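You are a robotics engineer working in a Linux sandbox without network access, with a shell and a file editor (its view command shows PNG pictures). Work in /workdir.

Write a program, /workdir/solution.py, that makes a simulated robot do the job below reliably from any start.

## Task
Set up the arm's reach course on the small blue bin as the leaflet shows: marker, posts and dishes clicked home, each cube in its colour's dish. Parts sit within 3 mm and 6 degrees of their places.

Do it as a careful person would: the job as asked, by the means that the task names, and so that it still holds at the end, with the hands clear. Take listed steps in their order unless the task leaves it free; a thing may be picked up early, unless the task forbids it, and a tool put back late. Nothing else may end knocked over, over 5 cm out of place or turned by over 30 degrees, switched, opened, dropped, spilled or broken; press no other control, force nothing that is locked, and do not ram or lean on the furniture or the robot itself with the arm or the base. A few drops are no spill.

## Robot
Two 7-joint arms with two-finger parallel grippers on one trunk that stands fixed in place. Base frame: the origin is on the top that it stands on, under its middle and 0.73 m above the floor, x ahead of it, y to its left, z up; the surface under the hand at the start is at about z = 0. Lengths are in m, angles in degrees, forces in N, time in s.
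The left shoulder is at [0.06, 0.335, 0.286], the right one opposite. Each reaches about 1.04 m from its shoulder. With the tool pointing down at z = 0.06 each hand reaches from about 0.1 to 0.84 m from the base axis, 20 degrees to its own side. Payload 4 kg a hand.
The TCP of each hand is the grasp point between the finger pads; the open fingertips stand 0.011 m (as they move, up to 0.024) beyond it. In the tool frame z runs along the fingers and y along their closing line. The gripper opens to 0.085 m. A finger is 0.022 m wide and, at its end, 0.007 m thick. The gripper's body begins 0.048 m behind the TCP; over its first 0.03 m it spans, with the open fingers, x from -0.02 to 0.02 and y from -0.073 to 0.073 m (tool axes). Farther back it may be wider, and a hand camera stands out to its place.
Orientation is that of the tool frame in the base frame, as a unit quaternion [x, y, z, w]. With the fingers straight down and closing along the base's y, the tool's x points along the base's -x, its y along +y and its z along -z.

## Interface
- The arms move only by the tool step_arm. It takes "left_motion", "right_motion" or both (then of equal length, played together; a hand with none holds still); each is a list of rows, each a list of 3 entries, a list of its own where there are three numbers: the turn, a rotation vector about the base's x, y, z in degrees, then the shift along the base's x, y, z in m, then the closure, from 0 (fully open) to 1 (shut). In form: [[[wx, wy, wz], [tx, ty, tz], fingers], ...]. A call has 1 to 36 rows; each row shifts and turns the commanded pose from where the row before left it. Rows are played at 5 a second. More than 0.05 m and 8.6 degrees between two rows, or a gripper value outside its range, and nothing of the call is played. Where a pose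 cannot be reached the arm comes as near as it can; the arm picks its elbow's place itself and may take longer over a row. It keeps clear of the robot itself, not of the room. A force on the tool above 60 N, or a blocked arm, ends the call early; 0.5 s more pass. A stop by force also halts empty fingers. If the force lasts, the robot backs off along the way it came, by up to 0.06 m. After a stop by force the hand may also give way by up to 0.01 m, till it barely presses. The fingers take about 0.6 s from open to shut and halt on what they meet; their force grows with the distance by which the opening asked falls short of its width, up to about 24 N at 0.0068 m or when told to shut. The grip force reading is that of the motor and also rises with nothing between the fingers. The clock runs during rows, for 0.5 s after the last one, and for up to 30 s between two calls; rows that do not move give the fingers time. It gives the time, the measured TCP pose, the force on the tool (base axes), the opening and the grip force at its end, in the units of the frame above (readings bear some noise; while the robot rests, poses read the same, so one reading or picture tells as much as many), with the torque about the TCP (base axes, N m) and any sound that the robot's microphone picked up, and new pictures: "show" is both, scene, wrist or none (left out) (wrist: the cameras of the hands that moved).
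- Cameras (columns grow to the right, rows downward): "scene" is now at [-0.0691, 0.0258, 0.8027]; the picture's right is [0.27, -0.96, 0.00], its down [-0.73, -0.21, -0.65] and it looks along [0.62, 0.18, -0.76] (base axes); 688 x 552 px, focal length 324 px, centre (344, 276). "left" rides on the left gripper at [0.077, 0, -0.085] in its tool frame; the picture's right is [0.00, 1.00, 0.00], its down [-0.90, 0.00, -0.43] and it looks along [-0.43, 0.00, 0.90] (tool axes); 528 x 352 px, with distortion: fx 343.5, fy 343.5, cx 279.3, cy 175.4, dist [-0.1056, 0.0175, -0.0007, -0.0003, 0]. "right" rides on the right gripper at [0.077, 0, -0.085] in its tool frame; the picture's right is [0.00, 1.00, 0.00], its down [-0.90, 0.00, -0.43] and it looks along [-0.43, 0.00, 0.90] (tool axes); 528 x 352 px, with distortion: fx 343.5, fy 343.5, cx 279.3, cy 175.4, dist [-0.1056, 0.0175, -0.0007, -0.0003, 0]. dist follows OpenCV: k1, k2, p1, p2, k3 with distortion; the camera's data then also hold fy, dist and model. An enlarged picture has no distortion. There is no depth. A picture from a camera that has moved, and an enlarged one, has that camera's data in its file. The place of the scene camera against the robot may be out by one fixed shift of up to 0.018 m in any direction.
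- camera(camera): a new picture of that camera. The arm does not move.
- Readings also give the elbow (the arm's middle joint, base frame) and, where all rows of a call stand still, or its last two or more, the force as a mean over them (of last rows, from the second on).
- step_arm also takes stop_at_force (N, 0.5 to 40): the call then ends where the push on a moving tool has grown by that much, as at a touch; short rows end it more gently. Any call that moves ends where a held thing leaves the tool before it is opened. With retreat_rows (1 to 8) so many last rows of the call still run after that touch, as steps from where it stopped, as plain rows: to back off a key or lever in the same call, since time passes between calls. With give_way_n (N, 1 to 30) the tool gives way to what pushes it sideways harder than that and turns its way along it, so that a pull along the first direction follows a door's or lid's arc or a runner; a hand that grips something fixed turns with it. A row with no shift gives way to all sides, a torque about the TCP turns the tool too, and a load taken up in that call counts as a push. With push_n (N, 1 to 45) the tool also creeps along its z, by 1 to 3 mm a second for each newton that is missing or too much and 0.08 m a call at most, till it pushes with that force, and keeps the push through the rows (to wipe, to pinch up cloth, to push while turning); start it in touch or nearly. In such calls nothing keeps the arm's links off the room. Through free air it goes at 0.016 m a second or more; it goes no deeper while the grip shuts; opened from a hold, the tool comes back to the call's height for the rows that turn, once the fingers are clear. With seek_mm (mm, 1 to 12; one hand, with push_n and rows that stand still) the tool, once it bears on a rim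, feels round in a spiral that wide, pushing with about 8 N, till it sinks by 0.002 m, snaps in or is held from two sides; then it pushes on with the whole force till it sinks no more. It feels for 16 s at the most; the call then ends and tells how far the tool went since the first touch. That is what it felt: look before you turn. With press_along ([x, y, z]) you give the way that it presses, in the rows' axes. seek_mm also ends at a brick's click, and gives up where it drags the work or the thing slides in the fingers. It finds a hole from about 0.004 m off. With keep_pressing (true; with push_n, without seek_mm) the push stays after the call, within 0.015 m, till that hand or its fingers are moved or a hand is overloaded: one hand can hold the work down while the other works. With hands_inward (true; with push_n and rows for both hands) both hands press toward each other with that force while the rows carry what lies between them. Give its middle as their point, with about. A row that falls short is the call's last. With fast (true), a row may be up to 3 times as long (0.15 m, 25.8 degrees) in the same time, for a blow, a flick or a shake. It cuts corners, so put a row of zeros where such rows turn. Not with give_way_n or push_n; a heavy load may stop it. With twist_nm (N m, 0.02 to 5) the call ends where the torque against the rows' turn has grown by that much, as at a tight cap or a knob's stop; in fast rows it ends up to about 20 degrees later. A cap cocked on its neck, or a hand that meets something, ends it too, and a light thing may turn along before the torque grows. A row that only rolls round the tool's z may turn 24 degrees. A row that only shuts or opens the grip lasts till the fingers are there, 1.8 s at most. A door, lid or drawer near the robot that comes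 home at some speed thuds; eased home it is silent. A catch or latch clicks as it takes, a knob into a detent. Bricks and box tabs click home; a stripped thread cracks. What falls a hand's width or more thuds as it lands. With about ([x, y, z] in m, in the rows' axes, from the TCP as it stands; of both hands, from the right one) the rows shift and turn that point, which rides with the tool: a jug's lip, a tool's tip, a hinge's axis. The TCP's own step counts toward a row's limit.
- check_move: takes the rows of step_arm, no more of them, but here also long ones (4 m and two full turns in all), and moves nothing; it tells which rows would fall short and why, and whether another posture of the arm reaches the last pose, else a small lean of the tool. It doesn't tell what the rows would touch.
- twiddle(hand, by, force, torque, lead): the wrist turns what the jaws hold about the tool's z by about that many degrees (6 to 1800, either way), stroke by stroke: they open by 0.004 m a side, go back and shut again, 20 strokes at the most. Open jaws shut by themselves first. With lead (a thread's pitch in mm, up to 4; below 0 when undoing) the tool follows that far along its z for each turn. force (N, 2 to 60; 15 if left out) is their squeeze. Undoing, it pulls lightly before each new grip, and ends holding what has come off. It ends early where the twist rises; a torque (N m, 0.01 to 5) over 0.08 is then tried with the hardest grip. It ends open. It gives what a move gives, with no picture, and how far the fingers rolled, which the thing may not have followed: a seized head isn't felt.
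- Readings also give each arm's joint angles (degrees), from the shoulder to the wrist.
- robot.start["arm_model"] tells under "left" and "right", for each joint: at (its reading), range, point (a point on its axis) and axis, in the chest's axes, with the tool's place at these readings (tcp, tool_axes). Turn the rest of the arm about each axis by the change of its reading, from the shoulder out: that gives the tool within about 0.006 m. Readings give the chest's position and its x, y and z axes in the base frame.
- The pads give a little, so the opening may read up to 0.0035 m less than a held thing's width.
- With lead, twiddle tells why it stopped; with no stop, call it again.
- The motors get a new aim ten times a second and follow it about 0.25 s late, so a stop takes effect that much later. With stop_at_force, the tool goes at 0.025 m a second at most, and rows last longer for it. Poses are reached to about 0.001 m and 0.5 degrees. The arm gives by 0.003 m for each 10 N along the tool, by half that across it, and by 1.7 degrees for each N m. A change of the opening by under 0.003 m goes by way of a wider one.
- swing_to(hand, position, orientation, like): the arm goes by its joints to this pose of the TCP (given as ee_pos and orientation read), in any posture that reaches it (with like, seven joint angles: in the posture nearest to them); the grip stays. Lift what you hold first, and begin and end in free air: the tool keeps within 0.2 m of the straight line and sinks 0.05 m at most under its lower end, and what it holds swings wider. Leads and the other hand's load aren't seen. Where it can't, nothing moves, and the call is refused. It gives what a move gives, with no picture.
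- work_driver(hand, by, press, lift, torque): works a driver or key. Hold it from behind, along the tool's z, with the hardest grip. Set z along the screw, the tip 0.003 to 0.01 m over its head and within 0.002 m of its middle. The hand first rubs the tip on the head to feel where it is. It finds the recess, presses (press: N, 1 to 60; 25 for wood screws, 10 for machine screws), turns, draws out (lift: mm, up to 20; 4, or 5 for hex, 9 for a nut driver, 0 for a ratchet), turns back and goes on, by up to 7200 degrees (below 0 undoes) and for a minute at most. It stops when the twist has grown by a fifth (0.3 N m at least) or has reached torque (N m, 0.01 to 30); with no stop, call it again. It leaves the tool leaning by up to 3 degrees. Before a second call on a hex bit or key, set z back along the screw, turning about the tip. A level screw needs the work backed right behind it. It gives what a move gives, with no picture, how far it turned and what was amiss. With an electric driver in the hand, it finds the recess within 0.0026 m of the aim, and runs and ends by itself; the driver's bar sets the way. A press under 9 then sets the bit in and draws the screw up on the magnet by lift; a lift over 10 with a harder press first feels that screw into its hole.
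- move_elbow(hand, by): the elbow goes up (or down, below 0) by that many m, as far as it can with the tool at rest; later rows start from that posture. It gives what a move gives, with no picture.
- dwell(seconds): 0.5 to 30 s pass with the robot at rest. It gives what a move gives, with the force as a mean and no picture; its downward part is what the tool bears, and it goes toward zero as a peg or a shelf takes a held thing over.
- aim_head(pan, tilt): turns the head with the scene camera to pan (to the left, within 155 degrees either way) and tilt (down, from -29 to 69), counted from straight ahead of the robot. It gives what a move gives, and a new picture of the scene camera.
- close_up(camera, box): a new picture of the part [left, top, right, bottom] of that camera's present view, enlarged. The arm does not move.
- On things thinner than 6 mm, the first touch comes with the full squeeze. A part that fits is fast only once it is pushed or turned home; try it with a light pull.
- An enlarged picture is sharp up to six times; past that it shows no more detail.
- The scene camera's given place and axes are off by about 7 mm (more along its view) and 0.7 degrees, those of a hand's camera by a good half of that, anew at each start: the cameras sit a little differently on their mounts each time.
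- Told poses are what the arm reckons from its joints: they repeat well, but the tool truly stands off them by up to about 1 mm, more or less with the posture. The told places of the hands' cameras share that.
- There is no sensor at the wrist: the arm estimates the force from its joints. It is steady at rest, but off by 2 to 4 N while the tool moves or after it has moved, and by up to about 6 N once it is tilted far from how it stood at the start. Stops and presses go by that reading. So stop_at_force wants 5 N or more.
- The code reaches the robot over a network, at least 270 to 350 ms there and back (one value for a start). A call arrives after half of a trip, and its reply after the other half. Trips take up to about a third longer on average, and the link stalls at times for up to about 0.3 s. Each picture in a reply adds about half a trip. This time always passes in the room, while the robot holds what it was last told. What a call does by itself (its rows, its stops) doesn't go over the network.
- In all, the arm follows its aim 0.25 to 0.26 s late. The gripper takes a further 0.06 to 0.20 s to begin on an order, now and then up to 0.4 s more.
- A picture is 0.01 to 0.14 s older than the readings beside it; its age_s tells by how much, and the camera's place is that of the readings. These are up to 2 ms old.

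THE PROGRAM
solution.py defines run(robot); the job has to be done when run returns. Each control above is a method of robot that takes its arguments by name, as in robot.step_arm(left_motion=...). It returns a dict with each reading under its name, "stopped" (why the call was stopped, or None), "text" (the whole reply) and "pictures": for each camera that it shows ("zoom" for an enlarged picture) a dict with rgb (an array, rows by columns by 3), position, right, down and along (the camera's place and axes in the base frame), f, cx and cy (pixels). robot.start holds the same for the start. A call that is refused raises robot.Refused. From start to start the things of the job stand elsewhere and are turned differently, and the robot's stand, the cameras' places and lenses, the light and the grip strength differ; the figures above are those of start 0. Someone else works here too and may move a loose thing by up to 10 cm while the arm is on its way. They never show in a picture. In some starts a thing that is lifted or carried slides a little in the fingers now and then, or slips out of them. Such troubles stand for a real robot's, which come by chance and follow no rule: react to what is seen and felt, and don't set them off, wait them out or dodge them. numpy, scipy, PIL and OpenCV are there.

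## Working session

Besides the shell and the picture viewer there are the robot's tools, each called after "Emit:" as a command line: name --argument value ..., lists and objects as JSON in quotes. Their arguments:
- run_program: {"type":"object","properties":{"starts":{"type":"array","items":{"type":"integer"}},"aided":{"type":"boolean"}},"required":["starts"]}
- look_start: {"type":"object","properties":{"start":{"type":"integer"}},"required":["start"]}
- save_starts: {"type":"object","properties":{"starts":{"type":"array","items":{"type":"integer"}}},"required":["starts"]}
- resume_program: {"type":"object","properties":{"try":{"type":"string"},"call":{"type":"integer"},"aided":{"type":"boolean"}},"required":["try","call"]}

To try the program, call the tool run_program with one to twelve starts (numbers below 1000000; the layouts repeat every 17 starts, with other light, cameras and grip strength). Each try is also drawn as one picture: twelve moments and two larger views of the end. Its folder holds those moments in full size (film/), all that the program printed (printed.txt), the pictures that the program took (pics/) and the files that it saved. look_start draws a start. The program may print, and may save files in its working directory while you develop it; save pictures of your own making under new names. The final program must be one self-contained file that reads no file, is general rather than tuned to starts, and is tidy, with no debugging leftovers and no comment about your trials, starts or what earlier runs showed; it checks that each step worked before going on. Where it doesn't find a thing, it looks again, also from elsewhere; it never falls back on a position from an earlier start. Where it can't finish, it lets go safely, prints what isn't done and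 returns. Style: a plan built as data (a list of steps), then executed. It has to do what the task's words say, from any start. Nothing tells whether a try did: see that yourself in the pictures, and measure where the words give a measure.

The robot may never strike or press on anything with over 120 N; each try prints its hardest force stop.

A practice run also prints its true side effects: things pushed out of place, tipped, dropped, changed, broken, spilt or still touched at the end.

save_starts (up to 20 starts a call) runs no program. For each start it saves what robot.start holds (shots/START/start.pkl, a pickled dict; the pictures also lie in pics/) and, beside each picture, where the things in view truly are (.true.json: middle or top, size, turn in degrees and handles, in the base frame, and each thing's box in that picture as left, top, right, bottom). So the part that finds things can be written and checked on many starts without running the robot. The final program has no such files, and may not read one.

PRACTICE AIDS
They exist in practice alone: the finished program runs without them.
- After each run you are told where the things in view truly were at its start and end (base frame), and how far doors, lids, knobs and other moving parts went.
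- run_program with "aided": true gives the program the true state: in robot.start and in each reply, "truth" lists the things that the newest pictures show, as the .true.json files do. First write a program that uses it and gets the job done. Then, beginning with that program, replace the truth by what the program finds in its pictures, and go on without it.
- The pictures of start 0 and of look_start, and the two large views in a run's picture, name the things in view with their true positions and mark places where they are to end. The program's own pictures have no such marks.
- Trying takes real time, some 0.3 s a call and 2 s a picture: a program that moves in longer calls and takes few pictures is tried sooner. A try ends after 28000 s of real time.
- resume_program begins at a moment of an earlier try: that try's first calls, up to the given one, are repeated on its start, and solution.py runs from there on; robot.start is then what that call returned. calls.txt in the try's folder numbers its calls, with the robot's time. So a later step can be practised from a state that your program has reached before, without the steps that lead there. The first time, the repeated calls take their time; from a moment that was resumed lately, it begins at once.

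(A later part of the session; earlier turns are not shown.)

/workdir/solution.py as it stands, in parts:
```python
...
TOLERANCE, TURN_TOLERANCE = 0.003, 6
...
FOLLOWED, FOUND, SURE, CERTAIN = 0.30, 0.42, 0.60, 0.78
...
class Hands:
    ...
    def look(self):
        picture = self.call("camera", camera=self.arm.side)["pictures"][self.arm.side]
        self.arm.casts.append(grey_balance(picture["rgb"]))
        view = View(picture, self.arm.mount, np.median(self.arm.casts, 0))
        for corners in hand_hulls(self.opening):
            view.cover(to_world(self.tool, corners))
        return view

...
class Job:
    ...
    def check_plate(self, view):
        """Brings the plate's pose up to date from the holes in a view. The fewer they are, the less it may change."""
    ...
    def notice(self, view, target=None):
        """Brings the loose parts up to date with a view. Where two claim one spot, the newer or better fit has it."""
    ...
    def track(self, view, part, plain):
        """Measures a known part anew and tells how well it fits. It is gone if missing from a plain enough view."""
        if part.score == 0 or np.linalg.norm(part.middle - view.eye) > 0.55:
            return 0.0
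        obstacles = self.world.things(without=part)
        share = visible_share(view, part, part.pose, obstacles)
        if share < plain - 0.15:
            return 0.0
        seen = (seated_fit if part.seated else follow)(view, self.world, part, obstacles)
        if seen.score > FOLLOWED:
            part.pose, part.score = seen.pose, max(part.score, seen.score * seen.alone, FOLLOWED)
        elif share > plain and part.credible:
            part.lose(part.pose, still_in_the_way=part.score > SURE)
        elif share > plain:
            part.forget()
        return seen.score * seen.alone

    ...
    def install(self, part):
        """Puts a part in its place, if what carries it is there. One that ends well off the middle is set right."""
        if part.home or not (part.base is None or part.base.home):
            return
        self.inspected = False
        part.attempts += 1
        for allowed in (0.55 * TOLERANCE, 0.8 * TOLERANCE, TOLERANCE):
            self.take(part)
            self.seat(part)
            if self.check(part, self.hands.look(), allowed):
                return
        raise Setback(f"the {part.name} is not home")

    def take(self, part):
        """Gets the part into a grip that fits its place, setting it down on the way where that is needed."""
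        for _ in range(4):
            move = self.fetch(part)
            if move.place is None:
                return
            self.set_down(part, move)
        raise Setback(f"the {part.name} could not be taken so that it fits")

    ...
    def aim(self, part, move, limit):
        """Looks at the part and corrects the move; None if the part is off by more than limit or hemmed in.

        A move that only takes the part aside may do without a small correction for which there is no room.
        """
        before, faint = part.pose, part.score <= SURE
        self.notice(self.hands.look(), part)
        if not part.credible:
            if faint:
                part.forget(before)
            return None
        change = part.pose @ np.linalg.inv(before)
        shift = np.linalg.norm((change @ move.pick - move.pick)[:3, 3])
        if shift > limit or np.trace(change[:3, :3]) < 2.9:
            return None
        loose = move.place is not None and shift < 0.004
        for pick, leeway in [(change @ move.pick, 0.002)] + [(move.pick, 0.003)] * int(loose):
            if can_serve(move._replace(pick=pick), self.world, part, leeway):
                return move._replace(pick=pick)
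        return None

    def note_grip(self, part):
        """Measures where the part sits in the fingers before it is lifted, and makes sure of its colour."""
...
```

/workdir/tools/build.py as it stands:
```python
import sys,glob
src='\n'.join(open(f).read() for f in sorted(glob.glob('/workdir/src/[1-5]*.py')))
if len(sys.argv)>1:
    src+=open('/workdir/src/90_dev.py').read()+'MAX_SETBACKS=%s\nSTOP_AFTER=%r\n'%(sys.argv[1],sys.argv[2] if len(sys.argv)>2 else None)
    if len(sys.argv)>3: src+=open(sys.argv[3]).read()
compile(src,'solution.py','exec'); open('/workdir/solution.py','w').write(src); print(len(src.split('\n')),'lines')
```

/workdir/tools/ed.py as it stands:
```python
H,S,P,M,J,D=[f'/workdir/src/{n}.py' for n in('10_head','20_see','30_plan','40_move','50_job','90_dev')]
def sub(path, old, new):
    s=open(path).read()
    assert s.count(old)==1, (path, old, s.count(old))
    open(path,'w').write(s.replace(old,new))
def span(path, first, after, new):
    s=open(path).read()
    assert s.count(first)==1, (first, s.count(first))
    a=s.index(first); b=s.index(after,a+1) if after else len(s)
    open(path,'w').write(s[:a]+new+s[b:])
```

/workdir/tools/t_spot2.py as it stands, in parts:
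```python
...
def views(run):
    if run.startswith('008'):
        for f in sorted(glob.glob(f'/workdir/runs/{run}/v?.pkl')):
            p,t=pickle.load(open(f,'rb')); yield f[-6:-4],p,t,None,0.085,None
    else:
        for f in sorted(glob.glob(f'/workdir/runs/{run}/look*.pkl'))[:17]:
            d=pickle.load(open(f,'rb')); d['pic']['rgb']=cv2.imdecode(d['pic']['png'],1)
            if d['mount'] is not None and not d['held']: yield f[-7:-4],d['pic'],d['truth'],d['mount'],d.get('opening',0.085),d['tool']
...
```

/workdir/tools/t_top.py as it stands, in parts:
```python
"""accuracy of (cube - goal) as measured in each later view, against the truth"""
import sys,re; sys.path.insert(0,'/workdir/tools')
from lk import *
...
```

```bash
cd /workdir; cat > /tmp/e1.py <<'EOF'
import sys; sys.path.insert(0,'/workdir/tools')
from ed import *
sub(J, '''        for allowed in (0.55 * TOLERANCE, 0.8 * TOLERANCE, TOLERANCE):
''', '''        for allowed in TOLERANCE * np.array([0.5, 0.6, 0.75, 1]):
''')
sub(J, '''        if move.place is None:
            self.note_grip(part)
''', '''        if move.place is None and not part.seated:
            self.note_grip(part)
''')
sub(J, '''        A move that only takes the part aside may do without a small correction for which there is no room.
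        """
        before, faint = part.pose, part.score <= SURE
        self.notice(self.hands.look(), part)
''', '''        A seated part has just been measured from a better view, and only goes along with the plate.
        A move that only takes the part aside may do without a small correction for which there is no room.
        """
        before, faint, view = part.pose, part.score <= SURE, self.hands.look()
        if part.seated:
            self.check_plate(view)
        else:
            self.notice(view, part)
''')
EOF
python3 /tmp/e1.py && python3 tools/build.py && python3 tools/unused.py; awk 'length>120' solution.py; wc -l solution.py; cat src/30_plan.py
```

```text
2140 lines
unused def run
edges unused local eye
2139 solution.py

# ---------------------------------------------------------------- planning

class Arm:
    """One arm's kinematics, from the model that the robot tells, and the mount of its camera."""

    def __init__(self, start, side):
        model = start["arm_model"][side]
        axes, origin = np.array(start["chest axes"]).T, np.array(start["chest position"])
        self.side = side
        self.mount = np.zeros(7)
        self.calibrated = False
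        self.other_arm = None
        self.casts = []
        self.grip_middles = [0.0]
        self.told = np.radians(model["at"])
        self.limits = np.radians(model["range"]).T
        self.points = np.array(model["point"]) @ axes.T + origin
        self.axes = unit(np.array(model["axis"]) @ axes.T)
        self.tool = make_pose(Rotation.from_matrix(axes @ np.array(model["tool_axes"]).T).as_matrix(),
                              axes @ model["tcp"] + origin)
        tool, points, axes = (values[0] for values in self.forward(np.zeros((1, 7))))
        self.signs = np.sign(axes[:, 1] + axes[:, 2])
        self.stretched = tool[:3, :3]
        self.shoulder = np.append(points[0, :2], points[1, 2])
        self.upper, self.fore, self.hand = np.diff([*points[1::2, 2], tool[2, 3]])
        outward = np.sign(self.shoulder[1])
        self.parking = make_pose(turn("z", np.radians(-120 * outward)) @ TOOL_DOWN, (0.24, 0.62 * outward, 0.40))
        self.parked = self.inverse(self.parking[None])[0]

    def forward(self, joints):
        """Tool poses, points on the joints and the joints' axes for rows of joint angles."""
        rotation, shift = np.tile(np.eye(3), (len(joints), 1, 1)), np.zeros((len(joints), 3))
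        points, axes = [], []
        for point, axis, angle in zip(self.points, self.axes, (joints - self.told).T):
            points.append(rotation @ point + shift)
            axes.append(rotation @ axis)
            rotation = rotation @ Rotation.from_rotvec(angle[:, None] * axis).as_matrix()
            shift = points[-1] - rotation @ point
        return make_pose(rotation, shift) @ self.tool, np.stack(points, 1), np.stack(axes, 1)

    def inverse(self, tools):
        """Joint angles with the elbow up for rows of tool poses, and the room (radians) left to the limits."""
        aims = tools[:, :3, 3].copy()
        for _ in range(3):
            reach = aims - self.hand * tools[:, :3, 2] - self.shoulder
            bend = np.arccos(np.clip(((reach ** 2).sum(1) - self.upper ** 2 - self.fore ** 2)
                                     / (2 * self.upper * self.fore), -1, 1))
            pan = np.arctan2(reach[:, 1], reach[:, 0])
            lift = (np.arctan2(np.hypot(reach[:, 0], reach[:, 1]), reach[:, 2])
                    - np.arctan2(self.fore * np.sin(bend), self.upper + self.fore * np.cos(bend)))
            wrist = (turn("z", pan) @ turn("y", lift + bend)).swapaxes(1, 2) @ tools[:, :3, :3] @ self.stretched.T
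            pitch = np.arccos(np.clip(wrist[:, 2, 2], -1, 1))
            joints = self.signs * np.stack([pan, lift, 0 * pan, bend, np.arctan2(wrist[:, 1, 2], wrist[:, 0, 2]),
                                            pitch, np.arctan2(wrist[:, 2, 1], -wrist[:, 2, 0])], 1)
            misses = tools[:, :3, 3] - self.forward(joints)[0][:, :3, 3]
            aims += misses
        room = np.minimum(joints - self.limits[0], self.limits[1] - joints).min(1)
        room = np.minimum.reduce([room, pitch - np.radians(12), bend - np.radians(12)])
        return joints, np.where(np.linalg.norm(misses, axis=1) < 0.008, room, -1)

    def balls(self, joints, hand, tools=None):
        """Centres (a set for each row of joints) and radii of the hand's balls, then of the arm's."""
        found, points, _ = self.forward(joints)
        shoulder, elbow, wrist = (points[:, None, k] for k in (1, 3, 5))
        shares = np.linspace(0.4, 1, 5)[:, None], np.linspace(0.15, 1, 7)[:, None]
        centres = [to_world(found if tools is None else tools, hand[:, :3]),
                   shoulder + shares[0] * (elbow - shoulder), elbow + shares[1] * (wrist - elbow)]
        return np.concatenate(centres, 1), np.concatenate([hand[:, 3], [0.05] * 4, [0.07], [0.05] * 6, [0.06]])


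def finger_reach(opening):
    """How far the fingertips stand beyond the TCP."""
    return np.sqrt(0.057 ** 2 - (opening / 2 - 0.0051) ** 2) - 0.032


def both_sides(balls):
    balls = np.array(balls, float)
    return np.concatenate([balls, balls[balls[:, 1] > 0] * (1, -1, 1, 1)])


def finger_balls(opening):
    """Balls (x, y, z, radius in the tool frame) that cover the fingers."""
    half, tip = opening / 2, finger_reach(opening)
    pads = [(x, half + 0.0035, tip - back, 0.0037) for x in (-0.0075, 0, 0.0075) for back in (0.0035, 0.015, 0.028)]
    return both_sides(pads + [(0, half + 0.008, tip - back, 0.007) for back in (0.014, 0.027)])


def body_balls(opening):
    """Balls that cover the rest of the hand and its cameras."""
    half, tip = opening / 2, finger_reach(opening)
    links = [(x, half + 0.008, tip - 0.044, 0.011) for x in (-0.006, 0.006)]
    links += list(np.linspace((0, half + 0.024, tip - 0.05, 0.012), (0, 0.060, -0.08, 0.014), 4))
    palm = [(0, 0.015, -0.068, 0.021), (0, 0.025, -0.09, 0.022), (-0.042, 0, -0.095, 0.019), (-0.042, 0, -0.112, 0.019)]
    stem = [(0, 0, z, 0.043) for z in np.linspace(-0.125, -0.265, 5)]
    cameras = [(0.081, 0, -0.098, 0.024), (0.055, 0, -0.112, 0.012), *((0.062, y, -0.155, 0.023) for y in (0, 0.03))]
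    return both_sides(links + palm + stem + cameras)


def hand_hulls(opening):
    """Sets of corners (tool frame) around the pads, knuckles and links, which the hand's camera can't see past."""
    half, tip = opening / 2, finger_reach(opening)
    pad = [(half + out, tip - back) for out in (0, 0.008) for back in (0.0005, 0.038)]
    knuckle = [(half + out, tip - back) for out, back in ((0.007, 0.012), (0.016, 0.019), (0.021, 0.04), (0.002, 0.038),
                                                          (0.001, 0.06), (0.02, 0.06))]
    link = [(half + 0.010, tip - 0.042), (half + 0.028, tip - 0.042), (0.075, -0.075), (half + 0.005, tip - 0.07)]
    return [np.array([(x, side * y, z) for x in (-FINGER_HALF, FINGER_HALF) for y, z in corners])
            for corners in (pad, knuckle, link) for side in (-1, 1)]


def load_balls(part, grip):
    """Small balls on a held part; grip is its pose in the tool frame."""
    points = to_world(grip, part.shape.edges(np.array([1.0, 0, 0]))[0][::3])
    return np.concatenate([points, np.full(points.shape[:-1] + (1,), 0.002)], -1)


def clearance(obstacles, centres, radii, fingers=0):
    """The least gap beyond the margins for each set of balls, and the same but for fingers near a floor."""
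    least = roomy = np.full(centres.shape[:-2], np.inf)
    for item in obstacles:
        gaps = item.shape.distance(to_local(item.pose, centres)) - radii - item.margin
        least = np.minimum(least, gaps.min(-1))
        roomy = np.minimum(roomy, gaps[..., fingers * item.floor:].min(-1))
    return least, roomy


class Router:
    """Finds postures that lead clear of everything from start to goal. Barred lists (from, to) pairs to leave out."""

    def __init__(self, arm, obstacles, hand, start, goal, barred=()):
        self.arm, self.obstacles, self.hand, self.barred = arm, obstacles + [LOW_AIR], hand, barred
        self.ends = np.array([start, goal])
        self.tools = arm.forward(self.ends)[0]
        self.slack = self.gaps(self.ends) - 0.002
        self.limits = arm.limits + [[0.05], [-0.05]]

    def route(self):
        """The route over postures near the straight way, or else through a narrow passage; None if there is none."""
        raised, room = self.arm.inverse(np.concatenate([shifted(self.tools, UP * z) for z in (0.04, 0.08, 0.15, 0.25)]))
        lifted = [np.linspace(*self.ends, 7) - np.eye(7)[1] * angle for angle in (0.15, 0.3, 0.5)]
        scattered = np.repeat(lifted[1], 12, 0) + RANDOM.normal(0, 0.3, (84, 7))
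        nodes = np.clip(np.concatenate([raised[room > 0.05], *lifted, scattered]), *self.limits)
        route = self.shortest(nodes[self.free(nodes)])
        return self.passage() if route is None else route

    def gaps(self, joints):
        return clearance(self.obstacles, *self.arm.balls(joints, self.hand))[0]

    def free(self, joints):
        """Whether postures keep their distance from everything. Near the route's ends, less will do."""
        away = cdist(self.arm.forward(joints)[0][:, :3, 3], self.tools[:, :3, 3])
        return self.gaps(joints) >= np.minimum((self.slack + 0.2 * away).min(1), 0.02)

    def clear(self, first, second):
        return (not any(np.abs(np.array(pair) - [first, second]).max() < 0.05 for pair in self.barred)
                and self.free(np.linspace(first, second, int(3 + np.abs(second - first).sum() / 0.03))).all())

    def shortest(self, nodes):
        """The shortest clear route over some of the nodes, or None."""
        nodes = np.concatenate([self.ends, nodes])
        places = self.arm.forward(nodes)[0][:, :3, 3]
        lengths = (0.3 + cdist(nodes, nodes, "chebyshev") + 0.15 * cdist(nodes, nodes, "cityblock")
                   + 3 * cdist(places, places))
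        checked = {}
        while len(checked) < 200:
            before = dijkstra(lengths, indices=0, return_predecessors=True)[1]
            if before[1] < 0:
                break
            route = [1]
            while route[0] != 0:
                route.insert(0, before[route[0]])
            for leg in zip(route, route[1:]):
                checked[leg] = checked.get(leg) or self.clear(*nodes[list(leg)])
                if not checked[leg]:
                    lengths[leg] = np.inf
                    break
            else:
                return nodes[route]
        return None

    def passage(self):
        """Grows a tree of free postures from each end till they meet. Gives the route through them, or None."""
        trees = [[[end]] for end in self.ends]
        for side in (0, 1) * 125:
            own, other = (np.array([branch[-1] for branch in trees[k]]) for k in (side, 1 - side))
            joining = np.argsort(cdist(other, own).min(1) + RANDOM.uniform(0, 0.5, len(other)))[:3]
            around = RANDOM.choice(np.concatenate([own, other]), 9) + RANDOM.normal(0, (1, 1, 0, 1, 1, 1, 0.5), (9, 7))
            aims = np.concatenate([other[joining], np.clip(around, *self.limits)])
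            roots = cdist(aims, own).argmin(1)
            shares = np.minimum(1, 0.9 / (np.abs(aims - own[roots]).sum(1, keepdims=True) + 1e-9))
            lines = np.linspace(own[roots], own[roots] + shares * (aims - own[roots]), 21, axis=1)[:, 1:]
            counts = self.free(lines.reshape(-1, 7)).reshape(len(aims), -1).cumprod(1).sum(1)
            for k, (root, line, count) in enumerate(zip(roots, lines, counts)):
                if k < len(joining) and count == len(line) and shares[k] == 1:
                    return self.shortened((trees[side][root] + trees[1 - side][joining[k]][::-1])[::1 - 2 * side])
                if count > 2:
                    trees[side].append(trees[side][root] + [line[count - 2]])
        return None

    def shortened(self, route):
        """The route without the postures that can be skipped."""
        kept = [0]
        while kept[-1] < len(route) - 1:
            skips = (k for k in range(len(route) - 1, kept[-1] + 1, -1) if self.clear(route[kept[-1]], route[k]))
            kept.append(next(skips, kept[-1] + 1))
        return np.array(route)[kept]


def approach(tools):
    """The way out from tool poses: up by LIFT, then back along the fingers to the hover pose.

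    Near the table, where nothing sits in a hole, the way up slants back too, which clears the bin's sloping wall.
    """
    up = LIFT * np.array([0, 0.5, 1, 1, 1, 1])[:, None]
    back = BACK / 3 * np.array([0, 0, 0, 1, 2, 3])[:, None]
    tools = tools[..., None, :, :]
    slant = 0.4 * ramp(tools[..., 2, 3:], 0.028, 0.020) * tools[..., :3, 2] * (1, 1, 0)
    return shifted(tools, up * (UP - slant) - back * tools[..., :3, 2])


def serving_costs(arm, world, part, tools, grips, jaws, leeway=0.0):
    """How awkward it is to take or leave the part at each tool pose; infinite where it can't be done.

    From the third attempt at a part on, chance has a say, so that a way that keeps failing is given up.
    """
    ways = approach(tools)
    count = ways.shape[1]
    joints, room = arm.inverse(ways.reshape(-1, 4, 4))
    joints, room = joints.reshape(-1, count, 7), room.reshape(-1, count).min(1)
    usable = (room > 0.06 - 25 * leeway) & (np.ptp(joints, axis=1).max(1) < 0.9)
    costs = np.full(len(tools), np.inf)
    if usable.any():
        ways, grips, obstacles = ways[usable], grips[usable], world.obstacles(arm, without=part)
        fingers = np.concatenate([finger_balls(jaws.shut), finger_balls(jaws.open)])
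        hand = np.concatenate([fingers, body_balls(jaws.open)])
        balls = arm.balls(joints[usable].reshape(-1, 7), hand, ways.reshape(-1, 4, 4))
        least, roomy = (gaps.reshape(-1, count).min(1) for gaps in clearance(obstacles, *balls, len(fingers)))
        load = to_world(ways @ grips[:, None], load_balls(part, np.eye(4))[:, :3])
        resting = clearance([item for item in obstacles if not item.floor], load[:, 0], 0.001)[0]
        carried = clearance(obstacles, load[:, 2:], 0.001)[0].min(1) - np.minimum(resting, 0) if jaws != SHUT else 1
        middles = to_world(ways[:, 0] @ grips, part.shape.middle[None])[:, 0]
        blind = sum(hidden(obstacles, middles, to_world(ways[:, k], CAMERA_PLACE[None])[:, 0]) for k in (2, -1))
        costs[usable] = np.where((least > -leeway) & (carried > -4 * leeway),
                                 2.5 * ramp(roomy, 0.018, 0) ** 2 + ramp(carried, 0.008, 0) + 2.0 * blind
                                 + ramp(room[usable], 0.35, 0.06), np.inf)
    return costs + RANDOM.random(len(costs)) * np.clip(part.attempts - 2, 0, 3), joints[:, -1]


def can_serve(move, world, part, leeway):
    """Whether there is room for the hand and the part on the way to and from the move's pick."""
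    return serving_costs(move.arm, world, part, move.pick[None], move.grip[None], move.jaws, leeway)[0][0] < np.inf


def spun(part, pose):
    """The poses that look the same as this one and keep the y axis, along which the fingers close, level."""
    poses = pose @ make_pose(turn("z", part.shape.spins))
    return poses[np.abs(poses[:, 2, 1]) < 0.3]


# Pick and place are tool poses; grip is the part's pose in the tool frame. Jaws tells the fingers' opening
# on the part and on the way to it.
Move = namedtuple("Move", "cost arm pick grip jaws place")
Jaws = namedtuple("Jaws", "shut open")
SHUT = Jaws(0, 0)


def jaws_for(width, spare=LET_GO):
    return Jaws(width, min(width + spare, FULL_OPENING))


def off_floor(tools, floor, opening, reach, least=0.0):
    """The tool poses, raised till the fingertips' corners clear the floor, and by least in any case."""
    corners = [(x, side * opening / 2, reach) for x in (-FINGER_HALF, FINGER_HALF) for side in (-1, 1)]
    short = floor + 0.002 - to_world(tools, corners)[..., 2].min(-1)
    return shifted(tools, np.maximum(short, least)[..., None] * UP)


def contact(shape, grips, reach):
    """How much of a part's body lies between the pads, as a share of what makes a full grip."""
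    x, _, z = np.moveaxis(to_world(grips, np.linspace(shape.low, shape.high, 40)[:, None] * UP), -1, 0)
    padded = (np.abs(x) < FINGER_HALF) & (z < reach) & (z > reach - 0.037)
    return padded.mean(-1) * (shape.high - shape.low) / min(shape.high - shape.low, 0.016)


def best_picks(arm, world, part, joints, tools, grips, costs, jaws, leeway=0.0):
    """From each column of a table of tool poses, the cheapest that clears the part and its surroundings."""
    hand = np.concatenate([finger_balls(jaws.open) + (0, 0, 0, 0.005 - leeway), body_balls(jaws.open)])
    free = (part.shape.distance(to_world(np.linalg.inv(grips), hand[:, :3])) - hand[:, 3]).min(-1)
    tried = np.isfinite(costs) & (free > -0.003) & (tilt_of(tools) > 179 - STEEPEST)
    costs = np.where(tried, costs + 0.8 * np.radians(180 - tilt_of(tools)) ** 2, np.inf)
    for failed in part.failed_picks:
        alike = np.einsum("...ij,ij->...j", tools[..., :3, :3], failed[:3, :3])
        costs += 2.0 * (np.abs(alike[..., 1]) > 0.85) + 2.0 * (alike.sum(-1) > 2.5)
    if tried.any():
        serving, postures = serving_costs(arm, world, part, tools[tried], grips[tried], jaws, leeway)
        costs[tried] += serving + 0.25 * np.abs(postures - joints).max(1) + 0.1 * np.abs(postures[:, 6])
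    return [Move(costs[best, k], arm, tools[best, k], grips[best, k], jaws, None)
            for k, best in enumerate(costs.argmin(0)) if costs[best, k] < np.inf]


def square_picks(arm, world, part, joints, pose):
    """For each style and each lean of the tool against the part, the best way to take it at a pose."""
    shape, reach, bases = part.shape, finger_reach(part.width), spun(part, pose)[:, None]
    leans = np.radians(np.arange(-180, 180, 10))
    rotations = TOOL_DOWN @ turn("y", leans)
    lowest = {"dish": 0.005, "cube": 0.011}.get(part.kind, max(PEG + 0.004, shape.height - 0.046))
    heights = np.where(np.cos(leans) > 0.2, lowest + 0.010 * np.cos(leans) + FINGER_HALF * np.abs(np.sin(leans)),
                       shape.middle[2])
    usual = bases @ make_pose(rotations, heights[:, None] * UP - (reach - 0.010) * rotations[:, :, 2])
    for spare, higher in STYLES if len(bases) else ():
        tools = off_floor(usual, world.floor(to_world(pose, shape.middle)), part.width + spare, reach, higher)
        grips = np.linalg.inv(tools) @ bases
        held = contact(shape, grips, reach)
        costs = 2 * ramp(held, 1, 0.5) + 8 * np.abs(bases[..., 2, 1]) + 1.2 * (leans - 0.1) ** 2 + 200 * higher
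        costs = np.where(held > 0.5, costs, np.inf)
        yield from best_picks(arm, world, part, joints, tools, grips, costs, jaws_for(part.width, spare))


def end_picks(arm, world, part, joints, pose):
    """Ways to take a short lying post by its ends. They need no room at its sides."""
    length = part.shape.height
    if part.kind != "post" or abs(pose[2, 2]) > 0.2 or length > FULL_OPENING - 0.006:
        return []
    leans, offsets = np.meshgrid(np.radians(np.arange(-60, 61, 5)), np.linspace(-0.008, 0.008, 5))
    yaws = np.arctan2(pose[1, 2], pose[0, 2]) + np.radians([90, -90])
    rotations = np.concatenate(turn("z", yaws)[:, None, None] @ TOOL_DOWN @ turn("y", leans))
    offsets = np.tile(offsets, (2, 1))
    middle, reach = to_world(pose, length / 2 * UP), finger_reach(length)
    places = middle + offsets[..., None] * rotations[..., 0] - (reach - 0.005) * rotations[..., 2]
    tools = off_floor(make_pose(rotations, places), world.floor(middle), length, reach)
    return best_picks(arm, world, part, joints, tools, np.linalg.inv(tools) @ pose, 100 * np.abs(offsets),
                      jaws_for(length, 0.012), leeway=0.002)


def rough_picks(arm, world, part, joints, pose):
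    """Ways to get a piece of the part's body between the fingers, however it is turned against them."""
    shape, reach = part.shape, finger_reach(part.width)
    extents = np.array([np.pi, 1.05, 0.5, 0.008, (shape.high - shape.low) / 2 * (part.kind == "post")])
    for spare in (spare for spare in ROUGH_SPARES if part.width + spare <= FULL_OPENING):
        yaws, leans, rolls, offsets, alongs = RANDOM.uniform(-1, 1, (5, 250, 12)) * extents[:, None, None]
        rotations = turn("z", yaws) @ TOOL_DOWN @ turn("y", leans) @ turn("x", rolls)
        middles = to_world(pose, shape.middle + alongs[..., None] * UP)
        places = middles + offsets[..., None] * rotations[..., 0] - (reach - 0.004) * rotations[..., 2]
        tools = off_floor(make_pose(rotations, places), world.floor(middles), part.width + spare, reach)
        grips = np.linalg.inv(tools) @ pose
        held = contact(shape, grips, reach)
        costs = (3 * ramp(held, 1, 0.3) + 3 * np.abs(rolls) + 100 * np.abs(offsets) + 30 * np.abs(alongs)
                 + 3 * np.abs(grips[..., 1, 2]) + 60 * spare)
        yield from best_picks(arm, world, part, joints, tools, grips, np.where(held > 0.3, costs, np.inf),
                              jaws_for(part.width, spare), leeway=0.001)


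def shoves(arm, world, part, joints, pose):
    """Ways to push the part along the level with shut fingers. A lying post is pushed lengthwise or rolled."""
    middle, reach = to_world(pose, part.shape.middle), finger_reach(0)
    outline, floor = to_world(pose, part.shape.edges(UP)[0]), world.floor(middle)
    walls = [item for item in world.things(without=part) if not item.floor or item.shape is world.holder.shape]
    bearings = np.radians(np.arange(0, 360, 90 if part.kind == "post" and abs(pose[2, 2]) < 0.5 else 30))
    for way in turn("z", np.arctan2(pose[1, 2], pose[0, 2]) + bearings)[:, :, 0]:
        for length in (0.03, 0.07):
            path = np.linspace(0, length, 8)[:, None] * way
            gaps = gap(walls, outline + path[:, None]).min(1)
            if gaps.min() < min(gaps[0], 0) - 0.004 or not world.on_known_table(middle + path[-1]):
                break
            yaws, leans, rolls = RANDOM.uniform(-1, 1, (3, 300, 1)) * np.array([np.pi, 1.05, 0.6])[:, None, None]
            rotations = turn("z", yaws) @ TOOL_DOWN @ turn("y", leans) @ turn("x", rolls)
            behind = middle + (((outline - middle) @ way).min() - 0.016) * way
            tools = off_floor(make_pose(rotations, behind - (reach - 0.002) * rotations[..., 2]), floor, 0.014, reach)
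            grips, costs, travel = np.linalg.inv(tools) @ pose, 3 * np.abs(rolls), (length + 0.008) * way
            for share in (1, 0.33, 0.67):
                left = np.isfinite(costs)
                if left.any():
                    further = shifted(tools[left], share * travel)
                    costs[left] += serving_costs(arm, world, part, further, grips[left], SHUT, 0.001)[0] / 3
            for move in best_picks(arm, world, part, joints, tools, grips, costs, SHUT, leeway=0.001):
                yield move._replace(place=shifted(move.pick, travel))


def place_options(move, world, part, goals):
    """The move, completed for each of the goals that it can serve. The cheapest come first."""
    tools = goals @ np.linalg.inv(move.grip)
    tools = tools[tilt_of(tools) > 179 - STEEPEST]
    if not len(tools):
        return []
    grips = np.broadcast_to(move.grip, tools.shape)
    costs, postures = serving_costs(move.arm, world, part, tools, grips, jaws_for(move.jaws.shut))
    costs += 0.2 * np.abs(postures - move.arm.inverse(move.pick[None])[0]).max(1)
    return [move._replace(cost=move.cost + costs[k], place=tools[k]) for k in np.argsort(costs) if costs[k] < np.inf]


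def direct_move(picks, world, part):
    """The cheapest of the picks that can take the part straight to its place and keep that in view, or None."""
    best = None
    for pick in picks:
        if best is not None and pick.cost > best.cost:
            break
        if -45 < np.degrees(np.arctan2(pick.grip[0, 2], -pick.grip[2, 2])) < 65:
            for move in place_options(pick, world, part, spun(part, world.landing(part)))[:1]:
                best = move if best is None or move.cost < best.cost else best
    return best


def side_moves(picks, world, part, rotations):
    """Moves that set the part down on a free spot of the table in one of the orientations, turned any way.

    The more upright it ends, the earlier the move comes.
    """
    if not picks:
        return []
    cells = table_cells(world)
    cells = cells[world.on_known_table(cells)]
    room = gap(world.things(without=part), cells + 0.015 * UP)
    costs = 3 * ramp(room, 0.10, 0.04) + 4 * np.linalg.norm(cells - picks[0].pick[:3, 3], axis=1)
    spots = []
    for k in np.argsort(costs):
        if room[k] > 0.04 and len(spots) < 4 and all(np.linalg.norm(cells[k] - other) > 0.07 for other in spots):
            spots.append(cells[k])
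    rotations = [turn("z", yaw) @ rotation for yaw in np.radians(np.arange(0, 360, 30)) for rotation in rotations]
    goals = [resting_pose(part.shape, rotation, cell) for cell in spots for rotation in rotations]
    goals = np.reshape(goals, (-1, 4, 4))
    moves = [move for pick in picks[:36] for move in place_options(pick, world, part, goals)[:3]]
    return sorted(moves, key=lambda move: move.cost + tilt_of(move.place @ move.grip) / 12)


def set_down_rotations(part, most=180):
    """The orientations, tilted by less than most, in which a part may be set down. A dish on edge falls on its hub."""
    tilts = {"cube": [0], "dish": [0, 47, -47, 75, -75, 90, -90]}.get(part.kind, [0, 90, -90])
    return turn("y", np.radians([tilt for tilt in tilts if abs(tilt) < max(most, 1)]))


def can_carry(move, world, part):
    """Whether there is a route for the held part from the pick to the place."""
    hand = np.concatenate([finger_balls(move.jaws.shut), body_balls(move.jaws.shut), load_balls(part, move.grip)])
    ends = move.arm.inverse(approach(np.array([move.pick, move.place]))[:, -1])[0]
    return Router(move.arm, world.obstacles(move.arm, without=part), hand, *ends).route() is not None


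def table_cells(world):
    """Points 3 cm apart on what is level around the plate."""
    x, y = np.mgrid[-0.6:0.6:0.03, -0.6:0.6:0.03].reshape(2, -1)
    cells = to_world(world.plate, np.column_stack([x, y, 0 * x])[np.hypot(x, y) < 0.6])
    cells[:, 2] = world.floor(cells)
    return cells


def best_view(arm, world, hand, joints, target, distance, points, weights, earlier, facing):
    """The tool pose whose camera looks at target and sees the most weight of the points from the front, or None.

    It keeps to small moves, or, with earlier views given, to turns unlike theirs.
    """
    sides = [(0, 0)] + list(itertools.product(np.radians(np.arange(0, 360, 45)), np.radians([18, 36])))
    rolls = turn("z", np.radians(np.arange(0, 360, 30)))
    obstacles, covers = world.obstacles(arm), world.fixtures()
    best, best_worth = None, 0
    for bearing, lean in sides:
        rotations = turn("z", bearing) @ turn("y", lean) @ TOOL_DOWN @ rolls @ turn("x", np.radians(-7))
        eye = target + distance * turn("z", bearing) @ turn("y", lean) @ UP
        tools = make_pose(rotations, eye) @ np.linalg.inv(make_pose(CAMERA_AXES, CAMERA_PLACE))
        postures, room = arm.inverse(tools)
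        usable = (room > 0.1) & (clearance(obstacles, *arm.balls(postures, hand, tools))[0] > 0.015)
        if not usable.any():
            continue
        x, y, depth = np.moveaxis((points - eye) @ rotations, -1, 0)
        framed = (np.abs(x) < 0.68 * depth) & (np.abs(y) < 0.45 * depth) & (depth < 0.6)
        past_fingers = (y < 0.17 * depth) | (np.abs(x) < 0.28 * depth)
        seen = (framed & past_fingers & ~hidden(covers, points, eye)) @ weights / weights.sum()
        worth = seen * (unit(eye - target) @ facing) * (1 - 0.06 * np.abs(postures - joints).max(1))
        if len(earlier):
            alike = np.einsum("nij,mij->nm", tools[:, :3, :3], np.array(earlier)[:, :3, :3]).max(1)
            worth = seen * (0.2 + np.arccos(np.clip((alike - 1) / 2, 0, 1)))
        if (worth * usable).max() > best_worth:
            best, best_worth = tools[(worth * usable).argmax()], (worth * usable).max()
    return best
```

```bash
cd /workdir; cat > /tmp/e2.py <<'EOF'
import sys; sys.path.insert(0,'/workdir/tools')
from ed import *
sub(J, '''        A seated part has just been measured from a better view, and only goes along with the plate.
''', '')
sub(J, '''            self.check_plate(view)
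        else:
            self.notice(view, part)
''', '''            self.check_plate(view)
        self.notice(view, part)
''')
sub(J, '''        """Measures a known part anew and tells how well it fits. It is gone if missing from a plain enough view."""
''', '''        """Measures a known part anew and tells how well it fits. It is gone if missing from a plain enough view.

        A seated part keeps the pose from its check, which has the better views.
        """
''')
sub(J, '''            part.pose, part.score = seen.pose, max(part.score, seen.score * seen.alone, FOLLOWED)
''', '''            part.pose = part.pose if part.seated else seen.pose
            part.score = max(part.score, seen.score * seen.alone, FOLLOWED)
''')
EOF
python3 /tmp/e2.py && python3 tools/build.py && python3 tools/unused.py; awk 'length>120' solution.py; cp -r src src_v9; cp solution.py view/solution_v9.py; grep -n "def aim" -A 22 solution.py | head -40
```

```text
2142 lines
unused def run
edges unused local eye
1850:    def aim(self, part, move, limit):
1851-        """Looks at the part and corrects the move; None if the part is off by more than limit or hemmed in.
1852-
1853-        A move that only takes the part aside may do without a small correction for which there is no room.
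1854-        """
1855-        before, faint, view = part.pose, part.score <= SURE, self.hands.look()
1856-        if part.seated:
1857-            self.check_plate(view)
1858-        self.notice(view, part)
1859-        if not part.credible:
1860-            if faint:
1861-                part.forget(before)
1862-            return None
1863-        change = part.pose @ np.linalg.inv(before)
1864-        shift = np.linalg.norm((change @ move.pick - move.pick)[:3, 3])
1865-        if shift > limit or np.trace(change[:3, :3]) < 2.9:
1866-            return None
1867-        loose = move.place is not None and shift < 0.004
1868-        for pick, leeway in [(change @ move.pick, 0.002)] + [(move.pick, 0.003)] * int(loose):
1869-            if can_serve(move._replace(pick=pick), self.world, part, leeway):
1870-                return move._replace(pick=pick)
1871-        return None
1872-
--
1990:    def aim_anew(self, part, place):
1991-        """Corrects the place while the part rests on the rim. The bin may have moved, and a dish in the fingers."""
1992-        hands, view = self.hands, self.hands.look()
1993-        self.check_plate(view)
1994-        landing, pose = self.world.landing(part), hands.tool @ hands.grip
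1995-        if part.kind == "dish":
1996-            resting = shifted(pose, ((landing - pose)[2, 3] + part.entry) * UP)
1997-            seen = held_fit(view, part, resting, (0.004, 0.001, 0, 0, 3, 0))
1998-            if seen.score > SURE:
1999-                hands.grip = np.linalg.inv(hands.tool) @ shifted(pose, (seen.pose - pose)[:3, 3] * (1, 1, 0))
2000-        return self.tool_for(part, landing, place)
2001-
2002-    def press_home(self, part, place):
2003-        """Presses a part that has entered its seat till it is heard to click. A cube just lies there.
2004-
2005-        A post that had strayed and goes all the way down without a click is taken to be upside down.
```

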